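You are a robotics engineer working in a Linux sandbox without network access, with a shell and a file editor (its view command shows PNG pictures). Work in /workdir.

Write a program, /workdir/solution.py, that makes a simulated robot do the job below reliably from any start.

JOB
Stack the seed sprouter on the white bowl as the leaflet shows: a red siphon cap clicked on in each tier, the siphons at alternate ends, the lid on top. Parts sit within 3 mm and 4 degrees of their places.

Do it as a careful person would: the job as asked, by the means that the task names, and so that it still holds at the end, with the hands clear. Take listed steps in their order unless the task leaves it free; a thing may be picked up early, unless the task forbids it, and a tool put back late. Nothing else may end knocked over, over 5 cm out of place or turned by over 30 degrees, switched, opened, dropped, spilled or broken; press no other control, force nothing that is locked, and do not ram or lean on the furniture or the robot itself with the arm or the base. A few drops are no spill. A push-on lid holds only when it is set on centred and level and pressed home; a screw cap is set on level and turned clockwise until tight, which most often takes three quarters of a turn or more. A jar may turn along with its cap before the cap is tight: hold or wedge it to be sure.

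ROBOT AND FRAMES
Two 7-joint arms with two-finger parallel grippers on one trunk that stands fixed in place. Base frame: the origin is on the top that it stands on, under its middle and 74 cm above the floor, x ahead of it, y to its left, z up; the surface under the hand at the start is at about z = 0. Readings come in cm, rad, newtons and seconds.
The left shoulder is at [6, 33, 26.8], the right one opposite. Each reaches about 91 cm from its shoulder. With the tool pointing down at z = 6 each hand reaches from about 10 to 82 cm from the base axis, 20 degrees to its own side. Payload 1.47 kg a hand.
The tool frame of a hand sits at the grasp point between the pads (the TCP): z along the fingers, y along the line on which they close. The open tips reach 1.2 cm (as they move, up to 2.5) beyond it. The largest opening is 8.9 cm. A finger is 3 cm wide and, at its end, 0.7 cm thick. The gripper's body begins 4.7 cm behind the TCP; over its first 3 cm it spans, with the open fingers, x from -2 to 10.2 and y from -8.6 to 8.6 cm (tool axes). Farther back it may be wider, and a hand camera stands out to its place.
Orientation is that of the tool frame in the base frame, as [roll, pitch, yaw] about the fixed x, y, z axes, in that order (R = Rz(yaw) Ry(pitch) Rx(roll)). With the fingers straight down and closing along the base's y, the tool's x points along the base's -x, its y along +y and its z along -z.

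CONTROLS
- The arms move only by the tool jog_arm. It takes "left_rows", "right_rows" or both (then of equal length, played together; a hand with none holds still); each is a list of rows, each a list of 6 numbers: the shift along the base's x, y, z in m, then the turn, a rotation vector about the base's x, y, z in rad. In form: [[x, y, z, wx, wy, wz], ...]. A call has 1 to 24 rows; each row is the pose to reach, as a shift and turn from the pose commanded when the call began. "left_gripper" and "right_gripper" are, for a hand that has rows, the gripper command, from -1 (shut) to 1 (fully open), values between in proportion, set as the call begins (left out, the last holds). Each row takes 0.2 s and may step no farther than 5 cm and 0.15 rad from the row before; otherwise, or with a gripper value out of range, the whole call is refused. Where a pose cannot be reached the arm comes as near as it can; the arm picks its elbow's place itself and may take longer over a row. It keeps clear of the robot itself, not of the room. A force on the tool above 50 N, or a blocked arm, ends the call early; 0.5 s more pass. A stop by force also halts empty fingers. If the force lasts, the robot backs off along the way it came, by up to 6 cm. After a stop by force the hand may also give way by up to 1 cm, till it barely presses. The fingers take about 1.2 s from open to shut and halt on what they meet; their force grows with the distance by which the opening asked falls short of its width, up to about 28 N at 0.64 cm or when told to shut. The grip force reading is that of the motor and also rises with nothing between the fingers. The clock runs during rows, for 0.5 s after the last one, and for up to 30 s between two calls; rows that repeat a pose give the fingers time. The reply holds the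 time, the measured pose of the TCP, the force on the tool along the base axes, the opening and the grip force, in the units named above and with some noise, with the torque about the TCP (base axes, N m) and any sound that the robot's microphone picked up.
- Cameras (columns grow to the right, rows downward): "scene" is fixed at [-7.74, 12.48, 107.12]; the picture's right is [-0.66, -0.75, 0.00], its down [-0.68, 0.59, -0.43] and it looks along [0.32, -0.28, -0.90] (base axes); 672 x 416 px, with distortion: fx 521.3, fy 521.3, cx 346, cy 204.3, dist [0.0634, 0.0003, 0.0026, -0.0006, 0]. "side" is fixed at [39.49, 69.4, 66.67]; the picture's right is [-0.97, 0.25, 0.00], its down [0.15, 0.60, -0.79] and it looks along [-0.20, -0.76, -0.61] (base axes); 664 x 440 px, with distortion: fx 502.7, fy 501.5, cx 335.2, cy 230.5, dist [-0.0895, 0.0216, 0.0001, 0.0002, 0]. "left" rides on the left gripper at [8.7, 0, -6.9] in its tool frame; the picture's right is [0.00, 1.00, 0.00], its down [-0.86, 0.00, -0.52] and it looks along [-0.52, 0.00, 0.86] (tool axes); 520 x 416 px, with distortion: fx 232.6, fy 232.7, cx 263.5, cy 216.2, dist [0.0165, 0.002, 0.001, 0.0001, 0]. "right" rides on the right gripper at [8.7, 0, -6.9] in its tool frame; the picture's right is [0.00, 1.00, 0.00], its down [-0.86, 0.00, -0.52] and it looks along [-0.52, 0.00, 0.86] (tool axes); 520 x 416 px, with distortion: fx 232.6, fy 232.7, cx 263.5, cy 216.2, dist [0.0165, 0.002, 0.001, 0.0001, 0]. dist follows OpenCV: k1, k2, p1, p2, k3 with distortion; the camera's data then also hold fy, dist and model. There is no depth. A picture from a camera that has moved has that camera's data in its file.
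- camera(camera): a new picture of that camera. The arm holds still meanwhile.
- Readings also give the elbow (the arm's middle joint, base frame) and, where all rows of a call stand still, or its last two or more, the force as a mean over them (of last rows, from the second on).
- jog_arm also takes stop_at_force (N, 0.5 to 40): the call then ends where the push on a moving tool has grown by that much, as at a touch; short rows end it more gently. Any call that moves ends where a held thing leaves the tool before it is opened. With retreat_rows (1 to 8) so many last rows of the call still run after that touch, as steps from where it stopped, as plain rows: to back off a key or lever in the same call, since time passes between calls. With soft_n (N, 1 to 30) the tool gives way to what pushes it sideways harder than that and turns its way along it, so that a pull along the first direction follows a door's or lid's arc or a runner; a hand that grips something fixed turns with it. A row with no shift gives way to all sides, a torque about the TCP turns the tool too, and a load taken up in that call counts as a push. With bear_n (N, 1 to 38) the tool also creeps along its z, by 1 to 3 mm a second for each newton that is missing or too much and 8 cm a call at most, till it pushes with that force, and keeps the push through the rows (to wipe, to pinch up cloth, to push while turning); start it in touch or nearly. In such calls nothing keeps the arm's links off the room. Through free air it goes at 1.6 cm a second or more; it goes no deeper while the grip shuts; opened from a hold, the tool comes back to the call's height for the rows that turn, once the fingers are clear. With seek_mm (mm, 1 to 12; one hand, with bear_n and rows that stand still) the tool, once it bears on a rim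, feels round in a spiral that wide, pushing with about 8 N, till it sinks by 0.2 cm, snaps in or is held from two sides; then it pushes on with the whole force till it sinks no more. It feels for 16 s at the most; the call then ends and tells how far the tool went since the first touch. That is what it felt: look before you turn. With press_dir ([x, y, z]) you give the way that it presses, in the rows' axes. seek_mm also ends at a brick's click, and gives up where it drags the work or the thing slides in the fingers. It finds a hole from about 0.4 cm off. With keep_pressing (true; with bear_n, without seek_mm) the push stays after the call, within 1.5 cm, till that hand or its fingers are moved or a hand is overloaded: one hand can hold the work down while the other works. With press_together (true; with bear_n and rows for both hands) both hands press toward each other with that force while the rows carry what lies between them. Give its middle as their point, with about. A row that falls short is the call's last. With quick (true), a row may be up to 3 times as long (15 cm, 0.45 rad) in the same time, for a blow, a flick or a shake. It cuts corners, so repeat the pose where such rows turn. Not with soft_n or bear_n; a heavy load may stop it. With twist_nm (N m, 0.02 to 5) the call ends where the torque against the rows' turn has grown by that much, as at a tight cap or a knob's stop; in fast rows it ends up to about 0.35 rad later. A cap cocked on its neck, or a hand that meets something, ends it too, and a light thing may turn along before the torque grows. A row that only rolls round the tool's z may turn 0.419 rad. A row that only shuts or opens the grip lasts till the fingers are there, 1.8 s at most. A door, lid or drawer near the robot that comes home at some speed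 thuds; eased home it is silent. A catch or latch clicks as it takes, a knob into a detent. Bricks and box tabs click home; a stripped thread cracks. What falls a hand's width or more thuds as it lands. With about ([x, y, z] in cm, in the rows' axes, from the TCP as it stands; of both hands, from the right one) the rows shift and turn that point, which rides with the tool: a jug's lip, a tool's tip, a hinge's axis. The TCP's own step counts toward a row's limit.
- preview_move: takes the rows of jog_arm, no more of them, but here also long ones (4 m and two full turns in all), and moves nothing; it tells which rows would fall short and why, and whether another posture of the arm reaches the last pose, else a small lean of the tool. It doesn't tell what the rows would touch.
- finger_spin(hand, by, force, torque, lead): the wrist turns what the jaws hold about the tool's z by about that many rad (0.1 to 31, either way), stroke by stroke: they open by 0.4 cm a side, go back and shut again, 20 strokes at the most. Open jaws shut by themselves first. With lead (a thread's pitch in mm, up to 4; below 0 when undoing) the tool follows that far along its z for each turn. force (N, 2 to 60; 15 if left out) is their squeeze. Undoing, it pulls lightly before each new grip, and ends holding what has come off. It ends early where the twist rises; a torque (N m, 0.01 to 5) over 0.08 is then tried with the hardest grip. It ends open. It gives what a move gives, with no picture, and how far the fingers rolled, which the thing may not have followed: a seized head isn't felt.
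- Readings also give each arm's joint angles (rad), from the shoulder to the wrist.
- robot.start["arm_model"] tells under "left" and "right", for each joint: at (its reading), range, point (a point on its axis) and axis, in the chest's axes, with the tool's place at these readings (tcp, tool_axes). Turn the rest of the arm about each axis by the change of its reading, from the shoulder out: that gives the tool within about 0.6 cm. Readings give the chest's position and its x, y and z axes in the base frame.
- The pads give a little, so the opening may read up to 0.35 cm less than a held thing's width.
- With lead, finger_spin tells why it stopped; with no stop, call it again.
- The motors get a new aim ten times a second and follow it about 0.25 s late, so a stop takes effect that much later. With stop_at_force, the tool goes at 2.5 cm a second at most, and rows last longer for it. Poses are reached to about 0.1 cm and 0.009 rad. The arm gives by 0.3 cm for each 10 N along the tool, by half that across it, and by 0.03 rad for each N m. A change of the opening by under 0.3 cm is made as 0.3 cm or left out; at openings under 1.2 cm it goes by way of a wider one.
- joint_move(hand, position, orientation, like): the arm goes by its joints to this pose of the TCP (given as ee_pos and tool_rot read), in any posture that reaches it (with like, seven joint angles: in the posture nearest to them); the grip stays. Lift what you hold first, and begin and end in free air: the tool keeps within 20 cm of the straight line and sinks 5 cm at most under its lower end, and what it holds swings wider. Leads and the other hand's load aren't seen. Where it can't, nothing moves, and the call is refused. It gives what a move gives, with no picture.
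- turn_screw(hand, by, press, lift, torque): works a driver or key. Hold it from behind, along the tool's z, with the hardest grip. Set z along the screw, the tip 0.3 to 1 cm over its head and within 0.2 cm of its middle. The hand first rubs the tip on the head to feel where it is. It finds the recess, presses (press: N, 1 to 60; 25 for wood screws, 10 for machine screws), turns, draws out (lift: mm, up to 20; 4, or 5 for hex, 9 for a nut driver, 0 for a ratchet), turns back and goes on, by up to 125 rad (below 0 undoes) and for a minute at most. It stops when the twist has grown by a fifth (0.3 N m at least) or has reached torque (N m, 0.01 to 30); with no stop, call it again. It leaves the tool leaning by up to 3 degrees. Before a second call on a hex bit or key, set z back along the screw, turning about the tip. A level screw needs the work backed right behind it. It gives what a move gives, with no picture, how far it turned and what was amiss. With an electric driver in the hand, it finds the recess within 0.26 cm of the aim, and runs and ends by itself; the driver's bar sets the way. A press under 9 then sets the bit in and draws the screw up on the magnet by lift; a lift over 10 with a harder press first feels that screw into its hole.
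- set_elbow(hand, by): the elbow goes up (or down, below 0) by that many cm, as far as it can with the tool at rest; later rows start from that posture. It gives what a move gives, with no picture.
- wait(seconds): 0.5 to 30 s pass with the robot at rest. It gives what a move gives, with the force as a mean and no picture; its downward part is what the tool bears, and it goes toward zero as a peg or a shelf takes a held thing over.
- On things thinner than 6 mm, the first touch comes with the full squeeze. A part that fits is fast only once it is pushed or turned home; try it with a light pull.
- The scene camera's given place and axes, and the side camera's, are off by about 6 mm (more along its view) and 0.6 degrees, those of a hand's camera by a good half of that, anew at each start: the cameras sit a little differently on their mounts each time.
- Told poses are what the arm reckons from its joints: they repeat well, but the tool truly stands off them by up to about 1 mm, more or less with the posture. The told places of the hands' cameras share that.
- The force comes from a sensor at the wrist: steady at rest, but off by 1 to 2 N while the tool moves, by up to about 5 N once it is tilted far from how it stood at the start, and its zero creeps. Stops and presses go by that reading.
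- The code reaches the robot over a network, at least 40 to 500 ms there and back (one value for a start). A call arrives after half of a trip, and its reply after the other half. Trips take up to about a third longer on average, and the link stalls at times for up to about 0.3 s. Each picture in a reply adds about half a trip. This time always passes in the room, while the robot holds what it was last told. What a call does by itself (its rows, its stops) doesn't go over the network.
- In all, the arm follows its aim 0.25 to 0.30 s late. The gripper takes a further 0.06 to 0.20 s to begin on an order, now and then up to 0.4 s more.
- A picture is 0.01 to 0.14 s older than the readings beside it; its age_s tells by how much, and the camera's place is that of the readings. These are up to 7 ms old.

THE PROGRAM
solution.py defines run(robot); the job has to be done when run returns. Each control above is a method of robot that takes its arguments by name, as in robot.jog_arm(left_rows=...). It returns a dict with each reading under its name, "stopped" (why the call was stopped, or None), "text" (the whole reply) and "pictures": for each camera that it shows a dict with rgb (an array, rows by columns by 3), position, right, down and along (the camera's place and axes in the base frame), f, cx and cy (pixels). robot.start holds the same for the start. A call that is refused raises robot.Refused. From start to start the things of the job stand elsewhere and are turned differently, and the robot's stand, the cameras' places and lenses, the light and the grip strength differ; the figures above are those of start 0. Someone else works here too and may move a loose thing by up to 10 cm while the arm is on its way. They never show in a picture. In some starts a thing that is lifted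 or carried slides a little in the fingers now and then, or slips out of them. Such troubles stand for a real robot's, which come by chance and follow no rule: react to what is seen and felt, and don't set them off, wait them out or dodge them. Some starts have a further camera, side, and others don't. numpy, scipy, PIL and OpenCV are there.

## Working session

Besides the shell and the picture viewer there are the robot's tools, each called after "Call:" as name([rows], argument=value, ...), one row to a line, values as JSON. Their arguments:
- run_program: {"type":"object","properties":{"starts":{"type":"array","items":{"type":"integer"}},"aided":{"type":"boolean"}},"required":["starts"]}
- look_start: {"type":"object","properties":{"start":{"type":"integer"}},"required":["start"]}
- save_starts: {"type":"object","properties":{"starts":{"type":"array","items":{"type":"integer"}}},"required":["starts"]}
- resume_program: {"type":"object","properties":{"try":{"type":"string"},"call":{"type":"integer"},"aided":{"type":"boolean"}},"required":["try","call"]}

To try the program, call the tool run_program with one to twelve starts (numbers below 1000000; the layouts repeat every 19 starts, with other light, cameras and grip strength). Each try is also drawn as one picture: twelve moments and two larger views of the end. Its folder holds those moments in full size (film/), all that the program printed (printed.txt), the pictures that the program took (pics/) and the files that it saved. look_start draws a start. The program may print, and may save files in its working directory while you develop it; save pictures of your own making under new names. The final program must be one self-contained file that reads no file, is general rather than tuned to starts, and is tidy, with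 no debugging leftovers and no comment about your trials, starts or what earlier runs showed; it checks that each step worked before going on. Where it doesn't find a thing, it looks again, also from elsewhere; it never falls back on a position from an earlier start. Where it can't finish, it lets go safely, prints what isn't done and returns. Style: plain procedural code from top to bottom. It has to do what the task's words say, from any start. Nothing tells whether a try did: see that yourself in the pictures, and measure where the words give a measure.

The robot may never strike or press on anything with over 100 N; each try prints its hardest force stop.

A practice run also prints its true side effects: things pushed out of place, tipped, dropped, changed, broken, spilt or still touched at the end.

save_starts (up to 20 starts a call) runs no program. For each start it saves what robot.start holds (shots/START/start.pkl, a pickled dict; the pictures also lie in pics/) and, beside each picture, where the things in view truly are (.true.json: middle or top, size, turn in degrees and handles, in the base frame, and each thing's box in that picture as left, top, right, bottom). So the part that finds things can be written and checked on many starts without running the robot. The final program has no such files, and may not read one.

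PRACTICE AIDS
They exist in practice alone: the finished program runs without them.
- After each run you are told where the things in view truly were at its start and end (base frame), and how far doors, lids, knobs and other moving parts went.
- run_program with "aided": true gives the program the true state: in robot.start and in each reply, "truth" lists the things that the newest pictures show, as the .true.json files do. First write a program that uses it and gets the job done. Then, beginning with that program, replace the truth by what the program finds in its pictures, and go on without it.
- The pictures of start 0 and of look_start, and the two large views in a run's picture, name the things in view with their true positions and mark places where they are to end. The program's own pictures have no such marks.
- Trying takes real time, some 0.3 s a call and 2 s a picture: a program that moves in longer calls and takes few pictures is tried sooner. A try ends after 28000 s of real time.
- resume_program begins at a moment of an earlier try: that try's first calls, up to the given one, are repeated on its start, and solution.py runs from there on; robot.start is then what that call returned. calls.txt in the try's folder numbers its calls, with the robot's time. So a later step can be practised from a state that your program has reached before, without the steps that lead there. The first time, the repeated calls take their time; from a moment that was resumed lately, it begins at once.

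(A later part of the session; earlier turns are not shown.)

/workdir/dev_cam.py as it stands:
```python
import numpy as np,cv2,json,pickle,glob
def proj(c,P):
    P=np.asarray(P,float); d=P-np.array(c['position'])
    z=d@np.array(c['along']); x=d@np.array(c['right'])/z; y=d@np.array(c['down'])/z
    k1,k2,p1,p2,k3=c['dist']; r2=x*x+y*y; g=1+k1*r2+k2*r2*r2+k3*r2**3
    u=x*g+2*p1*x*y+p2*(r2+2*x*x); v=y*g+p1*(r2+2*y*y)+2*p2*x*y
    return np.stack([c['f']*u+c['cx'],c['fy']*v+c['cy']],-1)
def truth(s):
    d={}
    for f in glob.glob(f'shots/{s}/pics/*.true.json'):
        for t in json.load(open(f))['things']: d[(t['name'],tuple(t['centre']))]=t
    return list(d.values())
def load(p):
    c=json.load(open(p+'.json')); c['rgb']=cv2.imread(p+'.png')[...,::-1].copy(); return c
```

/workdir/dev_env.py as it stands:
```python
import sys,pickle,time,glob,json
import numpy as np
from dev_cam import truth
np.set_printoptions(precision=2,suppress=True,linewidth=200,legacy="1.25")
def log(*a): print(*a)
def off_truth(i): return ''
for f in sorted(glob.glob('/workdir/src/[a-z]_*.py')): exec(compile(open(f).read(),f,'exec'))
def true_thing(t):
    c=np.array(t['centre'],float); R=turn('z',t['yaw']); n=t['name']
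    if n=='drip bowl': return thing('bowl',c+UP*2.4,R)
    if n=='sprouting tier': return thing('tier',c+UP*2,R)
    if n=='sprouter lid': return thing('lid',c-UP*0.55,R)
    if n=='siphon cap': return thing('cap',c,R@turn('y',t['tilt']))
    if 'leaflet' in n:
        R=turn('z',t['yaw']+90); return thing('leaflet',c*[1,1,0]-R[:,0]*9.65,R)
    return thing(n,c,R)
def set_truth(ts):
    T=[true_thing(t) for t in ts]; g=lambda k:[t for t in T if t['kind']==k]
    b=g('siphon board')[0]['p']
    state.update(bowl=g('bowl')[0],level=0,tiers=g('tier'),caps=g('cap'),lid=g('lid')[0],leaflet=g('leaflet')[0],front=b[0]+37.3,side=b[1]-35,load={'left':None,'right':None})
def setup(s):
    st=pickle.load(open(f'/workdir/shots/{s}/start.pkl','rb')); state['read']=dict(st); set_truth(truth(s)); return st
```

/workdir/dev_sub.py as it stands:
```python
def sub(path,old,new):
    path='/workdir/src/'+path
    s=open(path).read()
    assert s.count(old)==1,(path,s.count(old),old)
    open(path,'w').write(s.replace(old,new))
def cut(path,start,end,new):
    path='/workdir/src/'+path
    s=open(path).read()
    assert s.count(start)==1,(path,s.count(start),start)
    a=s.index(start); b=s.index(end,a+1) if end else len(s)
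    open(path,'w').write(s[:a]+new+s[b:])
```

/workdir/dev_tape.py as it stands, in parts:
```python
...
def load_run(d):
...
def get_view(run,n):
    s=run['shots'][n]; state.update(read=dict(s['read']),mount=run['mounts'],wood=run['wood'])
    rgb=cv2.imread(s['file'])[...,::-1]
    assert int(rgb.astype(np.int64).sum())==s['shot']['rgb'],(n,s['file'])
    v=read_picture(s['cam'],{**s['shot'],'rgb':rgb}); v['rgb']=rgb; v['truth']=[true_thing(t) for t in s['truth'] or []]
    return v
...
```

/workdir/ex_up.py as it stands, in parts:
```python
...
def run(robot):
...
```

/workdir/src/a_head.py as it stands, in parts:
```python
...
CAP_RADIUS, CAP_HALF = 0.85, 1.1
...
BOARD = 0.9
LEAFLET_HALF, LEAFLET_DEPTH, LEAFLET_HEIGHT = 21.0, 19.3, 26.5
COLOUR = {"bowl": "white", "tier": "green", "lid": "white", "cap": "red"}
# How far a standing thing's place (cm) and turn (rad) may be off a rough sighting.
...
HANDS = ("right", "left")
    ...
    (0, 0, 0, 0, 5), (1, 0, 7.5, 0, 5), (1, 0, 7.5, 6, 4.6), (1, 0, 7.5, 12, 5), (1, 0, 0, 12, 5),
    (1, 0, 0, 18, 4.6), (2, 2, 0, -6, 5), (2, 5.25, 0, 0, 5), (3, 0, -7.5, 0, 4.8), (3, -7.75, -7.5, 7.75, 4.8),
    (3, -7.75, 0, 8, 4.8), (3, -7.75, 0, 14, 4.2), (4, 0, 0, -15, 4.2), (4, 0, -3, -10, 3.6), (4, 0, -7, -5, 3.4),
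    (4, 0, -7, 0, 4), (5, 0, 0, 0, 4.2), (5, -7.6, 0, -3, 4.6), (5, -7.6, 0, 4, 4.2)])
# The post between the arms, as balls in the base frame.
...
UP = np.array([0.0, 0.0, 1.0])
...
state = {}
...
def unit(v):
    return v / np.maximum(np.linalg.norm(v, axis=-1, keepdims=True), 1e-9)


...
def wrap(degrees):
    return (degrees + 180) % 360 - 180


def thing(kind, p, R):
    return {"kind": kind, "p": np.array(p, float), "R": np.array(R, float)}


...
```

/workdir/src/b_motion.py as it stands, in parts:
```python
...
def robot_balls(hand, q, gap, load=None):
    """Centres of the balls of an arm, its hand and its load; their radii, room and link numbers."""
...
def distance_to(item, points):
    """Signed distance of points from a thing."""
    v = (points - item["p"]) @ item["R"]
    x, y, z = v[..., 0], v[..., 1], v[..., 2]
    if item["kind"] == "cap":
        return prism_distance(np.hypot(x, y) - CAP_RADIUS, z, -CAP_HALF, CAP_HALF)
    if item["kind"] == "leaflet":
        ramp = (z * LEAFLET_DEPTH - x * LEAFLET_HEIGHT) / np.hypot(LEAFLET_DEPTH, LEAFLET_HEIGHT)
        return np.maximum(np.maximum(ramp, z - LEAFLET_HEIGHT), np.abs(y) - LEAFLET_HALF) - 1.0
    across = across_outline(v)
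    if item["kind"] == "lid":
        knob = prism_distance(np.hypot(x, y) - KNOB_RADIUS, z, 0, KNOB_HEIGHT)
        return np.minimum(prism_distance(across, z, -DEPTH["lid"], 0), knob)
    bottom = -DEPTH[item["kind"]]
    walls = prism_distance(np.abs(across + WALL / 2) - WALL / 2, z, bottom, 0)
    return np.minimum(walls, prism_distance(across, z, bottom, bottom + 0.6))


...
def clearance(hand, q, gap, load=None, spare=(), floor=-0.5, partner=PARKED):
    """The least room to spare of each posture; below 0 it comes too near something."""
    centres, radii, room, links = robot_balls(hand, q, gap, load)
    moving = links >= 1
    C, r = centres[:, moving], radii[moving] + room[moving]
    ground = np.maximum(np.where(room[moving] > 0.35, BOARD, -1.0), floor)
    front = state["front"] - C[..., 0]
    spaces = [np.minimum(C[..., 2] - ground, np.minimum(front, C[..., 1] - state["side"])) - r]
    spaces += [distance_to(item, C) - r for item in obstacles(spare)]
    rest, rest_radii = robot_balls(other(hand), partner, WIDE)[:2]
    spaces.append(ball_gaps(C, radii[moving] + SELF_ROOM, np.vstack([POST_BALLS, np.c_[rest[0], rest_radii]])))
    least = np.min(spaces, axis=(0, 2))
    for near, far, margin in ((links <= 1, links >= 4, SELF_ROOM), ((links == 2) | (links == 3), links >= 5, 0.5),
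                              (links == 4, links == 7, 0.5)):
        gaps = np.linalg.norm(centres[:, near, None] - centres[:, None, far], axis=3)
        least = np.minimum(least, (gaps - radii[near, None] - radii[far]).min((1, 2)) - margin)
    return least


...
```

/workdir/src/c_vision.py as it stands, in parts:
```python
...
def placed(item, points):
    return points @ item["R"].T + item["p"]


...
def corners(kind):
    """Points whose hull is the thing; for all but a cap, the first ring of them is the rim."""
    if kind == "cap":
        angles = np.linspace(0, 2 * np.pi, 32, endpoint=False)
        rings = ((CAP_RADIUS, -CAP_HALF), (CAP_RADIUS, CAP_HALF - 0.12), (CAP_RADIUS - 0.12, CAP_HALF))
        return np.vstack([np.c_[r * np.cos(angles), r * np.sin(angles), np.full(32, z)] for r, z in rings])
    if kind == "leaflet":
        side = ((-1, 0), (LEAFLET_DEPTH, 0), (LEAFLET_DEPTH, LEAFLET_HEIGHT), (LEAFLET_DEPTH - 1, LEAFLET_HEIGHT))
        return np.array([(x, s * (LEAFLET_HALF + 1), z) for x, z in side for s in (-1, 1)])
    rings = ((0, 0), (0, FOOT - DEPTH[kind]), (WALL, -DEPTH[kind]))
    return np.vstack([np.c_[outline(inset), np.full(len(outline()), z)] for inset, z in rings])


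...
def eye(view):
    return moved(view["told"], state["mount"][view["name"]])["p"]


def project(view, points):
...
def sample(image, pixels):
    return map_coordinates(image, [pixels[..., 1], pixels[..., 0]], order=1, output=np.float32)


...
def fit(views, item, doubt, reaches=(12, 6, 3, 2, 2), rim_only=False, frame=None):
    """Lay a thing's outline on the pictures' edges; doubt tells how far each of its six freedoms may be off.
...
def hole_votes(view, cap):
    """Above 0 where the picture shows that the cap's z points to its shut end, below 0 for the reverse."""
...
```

```bash
cd /workdir && python - <<'E'
from dev_sub import *
sub('a_head.py','LEAFLET_HALF, LEAFLET_DEPTH, LEAFLET_HEIGHT = 21.0, 19.3, 26.5\n',
 'LEAFLET_HALF, LEAFLET_SLOPE, LEAFLET_HEIGHT = 21.0, 13.5, 26.5\nLEAFLET_DEPTH = 19.3        # with its stand, which reaches nearly to the back wall\nSHELF_DEPTH, SHELF_HEIGHT = 22.5, 72.0      # on that wall, with room to spare; its brackets slope down to the wall\n')
sub('a_head.py','(1, 0, 0, 18, 4.6), (2, 2, 0, -6, 5), (2, 5.25, 0, 0, 5), (3, 0, -7.5, 0, 4.8), (3, -7.75, -7.5, 7.75, 4.8),\n    (3, -7.75, 0, 8, 4.8), (3, -7.75, 0, 14, 4.2), (4, 0, 0, -15, 4.2), (4, 0, -3, -10, 3.6), (4, 0, -7, -5, 3.4),\n    (4, 0, -7, 0, 4), (5, 0, 0, 0, 4.2), (5, -7.6, 0, -3, 4.6), (5, -7.6, 0, 4, 4.2)])',
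 '(1, 0, 0, 18, 4.6), (2, 2, 0, -6, 5), (2, 5.25, 0, 0, 5), (2, 5.25, 3.5, 0, 5.2), (2, 2, 3, -4, 4.6),\n    (3, 0, -7.5, 0, 4.8), (3, -7.75, -7.5, 7.75, 4.8), (3, -7.75, 0, 8, 4.8), (3, -7.75, 0, 14, 4.2),\n    (4, 0, 0, -15, 4.2), (4, 0, -3, -10, 3.6), (4, 0, -7, -5, 3.4), (4, 0, -7, 0, 4), (5, 0, 0, 0, 4.2),\n    (5, 0, 3, 0, 4.0), (5, -7.6, 0, -3, 4.6), (5, -7.6, 0, 4, 4.2)])')
sub('b_motion.py','''        ramp = (z * LEAFLET_DEPTH - x * LEAFLET_HEIGHT) / np.hypot(LEAFLET_DEPTH, LEAFLET_HEIGHT)
''','''        ramp = (z * LEAFLET_SLOPE - x * LEAFLET_HEIGHT) / np.hypot(LEAFLET_SLOPE, LEAFLET_HEIGHT)
''')
sub('b_motion.py','''    front = state["front"] - C[..., 0]
    spaces = [np.minimum(C[..., 2] - ground, np.minimum(front, C[..., 1] - state["side"])) - r]
''','''    front = state["front"] - C[..., 0]
    shelf = np.maximum(front - SHELF_DEPTH, 0.9 * (SHELF_HEIGHT - C[..., 2]) + 0.4 * (front - SHELF_DEPTH))
    spaces = [space - r for space in (C[..., 2] - ground, C[..., 1] - state["side"], front, shelf)]
''')
sub('c_vision.py','side = ((-1, 0), (LEAFLET_DEPTH, 0), (LEAFLET_DEPTH, LEAFLET_HEIGHT), (LEAFLET_DEPTH - 1, LEAFLET_HEIGHT))',
 'side = ((-1, 0), (LEAFLET_DEPTH, 0), (LEAFLET_SLOPE + 2, LEAFLET_HEIGHT), (LEAFLET_SLOPE - 0.5, LEAFLET_HEIGHT))')
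E
python - <<'E'
from dev_env import *
ims=[]
for s,c in ((0,'scene'),(19,'scene'),(33,'scene'),(5,'scene'),(27,'scene'),(19,'side')):
    st=pickle.load(open(f'shots/{s}/start.pkl','rb'))
    sh=st['pictures'][c]; im=np.ascontiguousarray(sh['rgb'][...,::-1]); im=cv2.resize(im,None,fx=1.2,fy=1.2)
    K=np.array([[sh['f'],0,sh['cx']],[0,sh['fy'],sh['cy']],[0,0,1]]); Rc=np.array([sh['right'],sh['down'],sh['along']])
    for h in HANDS:
        C,r,_,l=robot_balls(h,np.array(st[h+'_joint angles']),8.9)
        for p,rr,ll in zip(C[0],r,l):
            if ll>5 or ll==0: continue
            v=Rc@(p-sh['position'])
            if v[2]<5: continue
            px=cv2.projectPoints(v[None],np.zeros(3),np.zeros(3),K,np.array(sh['dist'],float))[0][0,0]*1.2
            if np.abs(px).max()<3000: cv2.circle(im,tuple(int(x) for x in px),int(1.2*sh['f']*rr/v[2]),[(0,0,0),(0,0,255),(255,0,0),(0,160,0),(0,200,255),(255,0,255)][ll],1,cv2.LINE_AA)
    ims.append(im[:495,:790])
cv2.imwrite('/tmp/a.png',np.vstack([np.hstack(ims[i:i+2]) for i in (0,2,4)]))
# joint_move durations against the joint travel
rows=[]
for f in sorted(glob.glob('runs/01[5-8]*/tape.pkl')):
    t=pickle.load(open(f,'rb')); prev=None
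    for n,(name,kw,r) in enumerate(t):
        if isinstance(r,str) or name=='camera': continue
        if prev and name=='joint_move' and not r['stopped']:
            h=kw['hand']; d=np.abs(np.array(r[h+'_joint angles'])-prev[h+'_joint angles'])
            rows.append((d.max(),np.linalg.norm(np.array(r[h+'_ee_pos'])-prev[h+'_ee_pos']),r['clock']-prev['clock'],np.abs(np.array(r[h+'_joint angles'])-kw['like']).max(),f[5:16],n,t[n-1][0]))
        prev=r
A=np.array([r[:4] for r in rows]); k=np.linalg.lstsq(np.c_[A[:,0],np.ones(len(A))],A[:,2],rcond=None)[0]; res=A[:,2]-k[0]*A[:,0]-k[1]
print(len(A),k,np.percentile(res,[1,10,50,90,99]),'off like',np.percentile(A[:,3],[50,90,99,100]))
m=np.array([r[6]=='joint_move' for r in rows])
print(np.percentile(res[m],[0,1,10,50,90,99,100]))
for i in np.argsort(-res*m)[:8]: print(rows[i],res[i])
E
```

```text
2664 [1.07 1.29] [-0.51 -0.45 -0.19  0.68  1.23] off like [0.02 0.06 0.17 0.33]
[-0.57 -0.53 -0.47 -0.36  0.35  0.64  1.29]
(1.693, 25.707144921208187, 4.400000000000034, 0.007824141540896418, '017_start2/', 256, 'joint_move') 1.2908845405537663
(0.9780000000000001, 18.402415602306124, 3.6000000000001364, 0.008302448874895618, '015_start38', 970, 'joint_move') 1.2576030330587873
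(1.0110000000000001, 42.12308868067488, 3.5, 0.016917817965615645, '015_start38', 779, 'joint_move') 1.1222160257122704
(1.9460000000000002, 2.831501368532244, 4.5, 0.030116969912407976, '015_start5/', 397, 'joint_move') 1.1195841508981452
(0.6720000000000002, 41.75682938155147, 3.1000000000000227, 0.0062579690197881455, '015_start38', 295, 'joint_move') 1.0857371011796602
(1.7680000000000002, 8.729707898893297, 4.199999999999989, 0.017810083408946444, '015_start23', 264, 'joint_move') 1.0104595238574006
(1.774, 8.875612654910082, 4.199999999999989, 0.020426765989914403, '017_start23', 244, 'joint_move') 1.0040255225216952
(0.6219999999999999, 49.405821519331106, 2.8999999999999773, 0.009530073116161303, '015_start38', 198, 'joint_move') 0.9393537789771615
```

View /tmp/a.png

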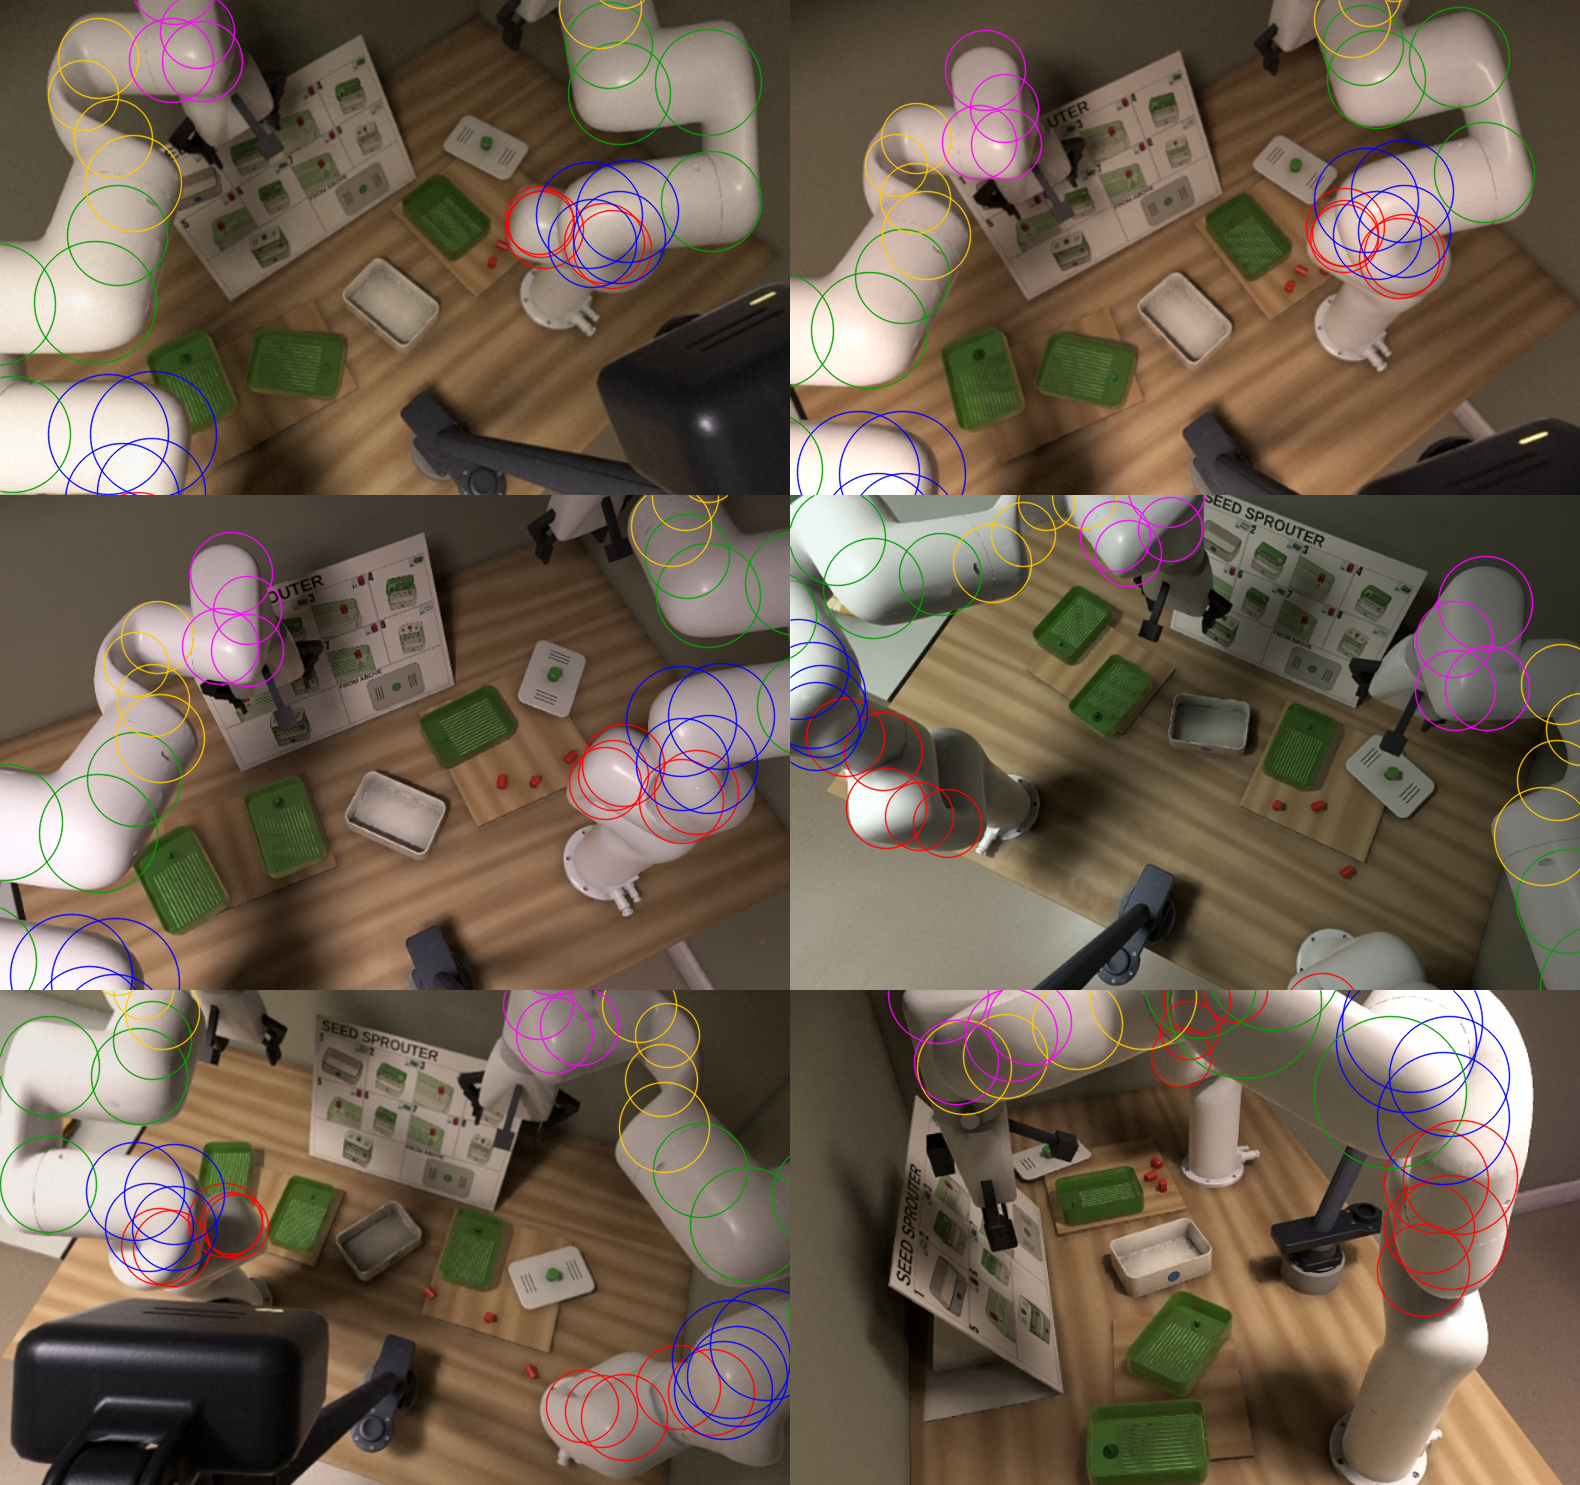

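```bash
cd /workdir && python - <<'E'
from dev_sub import *
sub('a_head.py','(2, 5.25, 0, 0, 5), (2, 5.25, 3.5, 0, 5.2), (2, 2, 3, -4, 4.6),\n    (3, 0, -7.5, 0, 4.8), (3, -7.75, -7.5, 7.75, 4.8), (3, -7.75, 0, 8, 4.8), (3, -7.75, 0, 14, 4.2),\n    (4, 0, 0, -15, 4.2), (4, 0, -3, -10, 3.6), (4, 0, -7, -5, 3.4), (4, 0, -7, 0, 4), (5, 0, 0, 0, 4.2),\n    (5, 0, 3, 0, 4.0), (5, -7.6, 0, -3, 4.6), (5, -7.6, 0, 4, 4.2)])',
'(2, 2.5, 0.5, -1, 7.5), (3, 0, -7.5, 0, 4.8), (3, -7.75, -7.5, 7.75, 4.8),\n    (3, -7.75, 0, 8, 4.8), (3, -7.75, 0, 14, 4.2), (4, 0, 0, -15, 4.2), (4, 0, -3, -10, 3.6), (4, 0, -7, -5, 3.4),\n    (4, 0, -7, 0, 4), (5, 0, 0, 0, 4.2), (5, 0, 3, 0, 4), (5, -7.6, 0, -3, 4.6), (5, -7.6, 0, 4, 4.2)])')
sub('b_motion.py','np.abs(y) - LEAFLET_HALF) - 1.0','np.abs(y) - LEAFLET_HALF) - 1.5')
E
cat > dev_ends.py <<'E'
from dev_tape import *
import dev_env
dev_env.log=lambda *a:None
data=[]
for d in sorted(glob.glob('runs/01[1-79]*')+glob.glob('runs/0[2-9]*')):
    r=os.path.basename(d)
    if not os.path.exists(d+'/tape.pkl'): continue
    try: run=load_run(r)
    except Exception as e: print(r,'skip'); continue
    s=int(r.split('start')[1]); first=[t for t in (run['tape'][0][2].get('truth') or []) if t['name']=='siphon cap']
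    seen=set(); k=0
    for n,sh in run['shots'].items():
        if not sh['truth'] or not run['mounts'][sh['cam']].any(): continue
        for t in sh['truth']:
            if t['name']!='siphon cap': continue
            same=any(np.linalg.norm(np.array(t['centre'])-f['centre'])<0.11 and abs(wrap(t['yaw']-f['yaw']))<3 and t['tilt']==f['tilt'] for f in first)
            if not(same or (t['tilt'] in(0,180) and t['centre'][2]<2.2)): continue
            cap=true_thing(t); e=np.array(sh['shot']['position']); dist=np.linalg.norm(e-cap['p']); fac=unit(e-cap['p'])@cap['R'][:,2]
            key=(tuple(np.round(e/2)),tuple(np.round(cap['p'])))
            if dist>27 or abs(fac)<0.35 or key in seen: continue
            if t['tilt']==0 and hash(key)%6: continue
            seen.add(key)
            v=get_view(run,n); px=project(v,cap['p'][None])
            if sample(v['free'],px)[0]<1 or not(30<px[0,0]<490 and 30<px[0,1]<386): continue
            f=fit([v],cap,(0.1,0.1,0.1,0.02,0.02,0.02),(3,2,2))
            if f['found']<0.6: continue
            x,y=px[0].round().astype(int); sl=np.s_[y-28:y+28,x-28:x+28]
            w={**{k_:v[k_] for k_ in('name','told','focal','dist')},'centre':v['centre']-[x-28,y-28],'rgb':v['rgb'][sl].copy(),'free':v['free'][sl].copy(),'bright':v['bright'][sl].copy(),'share':{'red':v['share']['red'][sl].copy()}}
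            data.append(dict(run=r,n=n,view=w,cap=thing('cap',f['p'],f['R']),mount=run['mounts'],fac=fac,dist=dist,tilt=t['tilt'])); k+=1
    print(r,k,flush=True)
pickle.dump(data,open('/workdir/ends.pkl','wb'))
E
python dev_ends.py
```

```text
013_start5 1
014_start5 1
015_start20 1
015_start23 24
015_start38 3
015_start5 1
016_start5 skip
017_start10 4
017_start12 4
017_start15 13
017_start2 39
017_start23 39
017_start38 1
```

```bash
cd /workdir && cat > dev_ends2.py <<'E'
from dev_env import *
import dev_env
D=pickle.load(open('ends.pkl','rb'))
D=[d for i,d in enumerate(D) if d['tilt'] not in (180,) or i%4==0]
D.sort(key=lambda d:(d['fac']>0,abs(d['fac'])))
T=[]
for d in D:
    state['mount']=d['mount']; v=d['view']; cap=d['cap']; out=[]
    dev_env.log=lambda *a:out.append(a)
    vote=hole_votes(v,cap)
    im=cv2.resize(np.clip(v['rgb'][10:46,10:46,::-1]*(200/np.percentile(v['rgb'][18:38,18:38,0],97)),0,255).astype(np.uint8),None,fx=4.5,fy=4.5,interpolation=cv2.INTER_CUBIC)
    im=np.pad(im,((26,0),(0,0),(0,0)))
    cv2.putText(im,'%s %d'%(d['run'][2:].replace('start',''),d['n']),(2,10),0,0.38,(0,255,255),1)
    cv2.putText(im,'f%.2f r%.2f v%.1f'%(d['fac'],out[0][5] if out else 0,vote),(2,23),0,0.42,(0,255,255),1)
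    T.append(im)
print(len(T)); T+=[0*T[0]]*(-len(T)%11)
cv2.imwrite('/tmp/a.png',np.vstack([np.hstack(T[i:i+11]) for i in range(0,len(T),11)]))
E
python dev_ends2.py
```

```text
60
```

View /tmp/a.png

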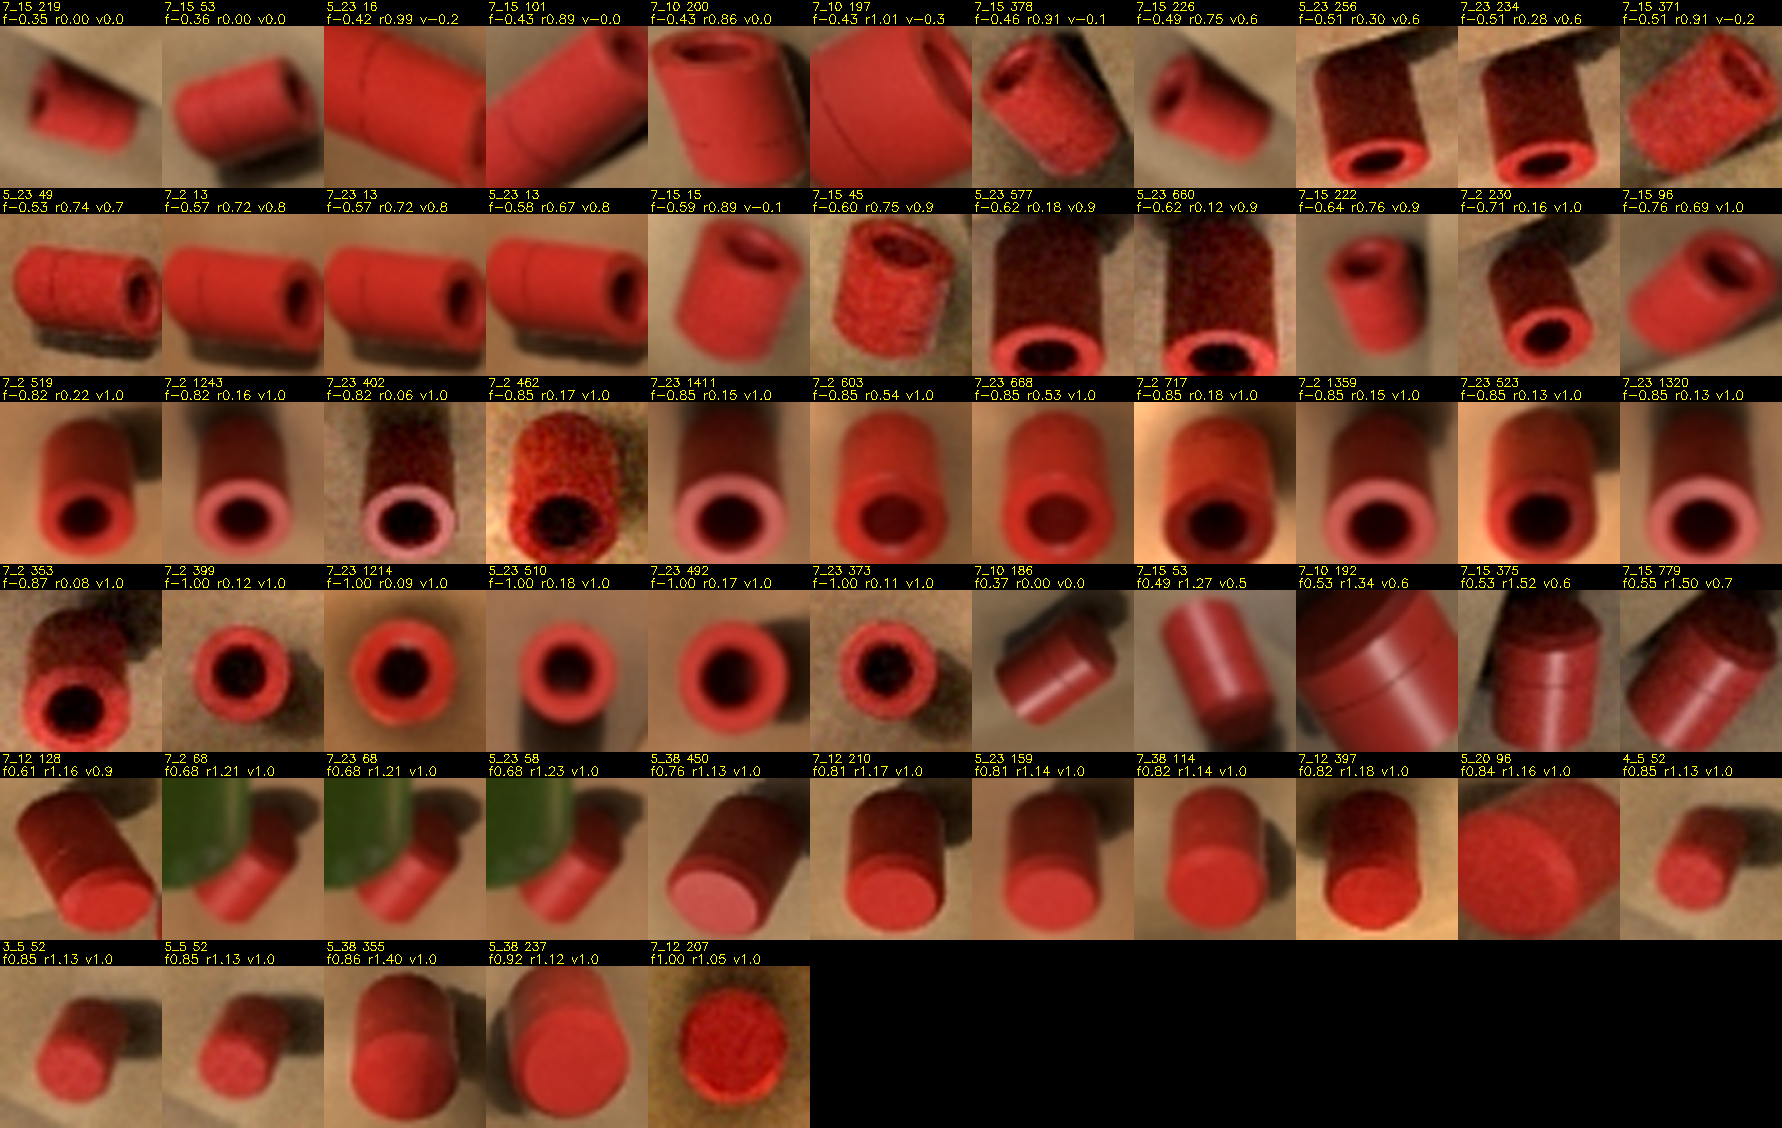

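```bash
cd /workdir && cat > dev_ends3.py <<'E'
from dev_env import *
D=pickle.load(open('ends.pkl','rb'))
rng=np.random.default_rng(0)
def feats(v,cap):
    sight=unit(eye(v)-cap['p'])@cap['R']; end=np.sign(sight[2]); across=unit(np.cross(UP,sight)+[1e-3,0,0]); along=np.cross(UP,across)
    def at(a,b):
        a,b=np.meshgrid(a,b); return sample(v['bright'],project(v,placed(cap,UP*end*CAP_HALF+a[...,None]*across+b[...,None]*along)))
    inner=at(np.linspace(-.25,.25,5),np.linspace(-.3,.3,7)); ring=at([-.66,.66],np.linspace(-.3,.3,7))
    f1=np.percentile(inner,20)/ring.mean(0).min()
    f2=(inner.mean(1)/ring.min(1)).min()
    f3=(inner.mean(1)/ring.mean(1)).min()
    ring2=np.c_[at([-.7,-.6,-.5],np.linspace(-.3,.3,7)).max(1),at([.7,.6,.5],np.linspace(-.3,.3,7)).max(1)]
    f4=(inner.mean(1)/ring2.min(1)).min()
    return f1,f2,f3,f4
for noise in (0,0.05):
    rows=[]
    for d in D:
        state['mount']=d['mount']
        for k in range(1 if not noise else 6):
            cap={**d['cap'],'p':d['cap']['p']+rng.normal(0,noise,3)}
            rows.append((d['fac'],*feats(d['view'],cap)))
    A=np.array(rows)
    for lo,hi in ((.35,.45),(.45,.6),(.6,1.01)):
        o=A[(-A[:,0]>lo)&(-A[:,0]<=hi)]; s=A[(A[:,0]>lo)&(A[:,0]<=hi)]
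        print(noise,lo,hi,'open max',o[:,1:].max(0),'p90',np.percentile(o[:,1:],90,axis=0),len(o),'| shut min',s[:,1:].min(0),'p10',np.percentile(s[:,1:],10,axis=0),len(s))
E
python dev_ends3.py
```

```text
0 0.35 0.45 open max [0.93 0.91 0.85 0.88] p90 [0.9  0.9  0.82 0.87] 6 | shut min [1.3  1.34 0.74 1.27] p10 [1.3  1.34 0.74 1.27] 1
0 0.45 0.6 open max [0.81 0.84 0.74 0.73] p90 [0.8  0.77 0.69 0.71] 12 | shut min [0.98 0.96 0.6  0.94] p10 [0.99 0.98 0.6  0.94] 4
0 0.6 1.01 open max [0.57 0.6  0.56 0.58] p90 [0.45 0.42 0.41 0.42] 92 | shut min [1.01 1.02 0.76 0.98] p10 [1.01 1.03 0.78 0.98] 16
0.05 0.35 0.45 open max [1.   0.97 0.91 0.94] p90 [0.93 0.93 0.86 0.9 ] 36 | shut min [1.27 1.34 0.71 1.25] p10 [1.28 1.34 0.71 1.25] 6
0.05 0.45 0.6 open max [1.04 0.95 0.85 0.82] p90 [0.83 0.78 0.7  0.72] 72 | shut min [0.68 0.62 0.48 0.45] p10 [0.83 0.77 0.52 0.6 ] 24
0.05 0.6 1.01 open max [0.65 0.66 0.6  0.63] p90 [0.46 0.45 0.43 0.44] 552 | shut min [0.83 0.89 0.69 0.87] p10 [1.01 1.   0.8  0.97] 96
```

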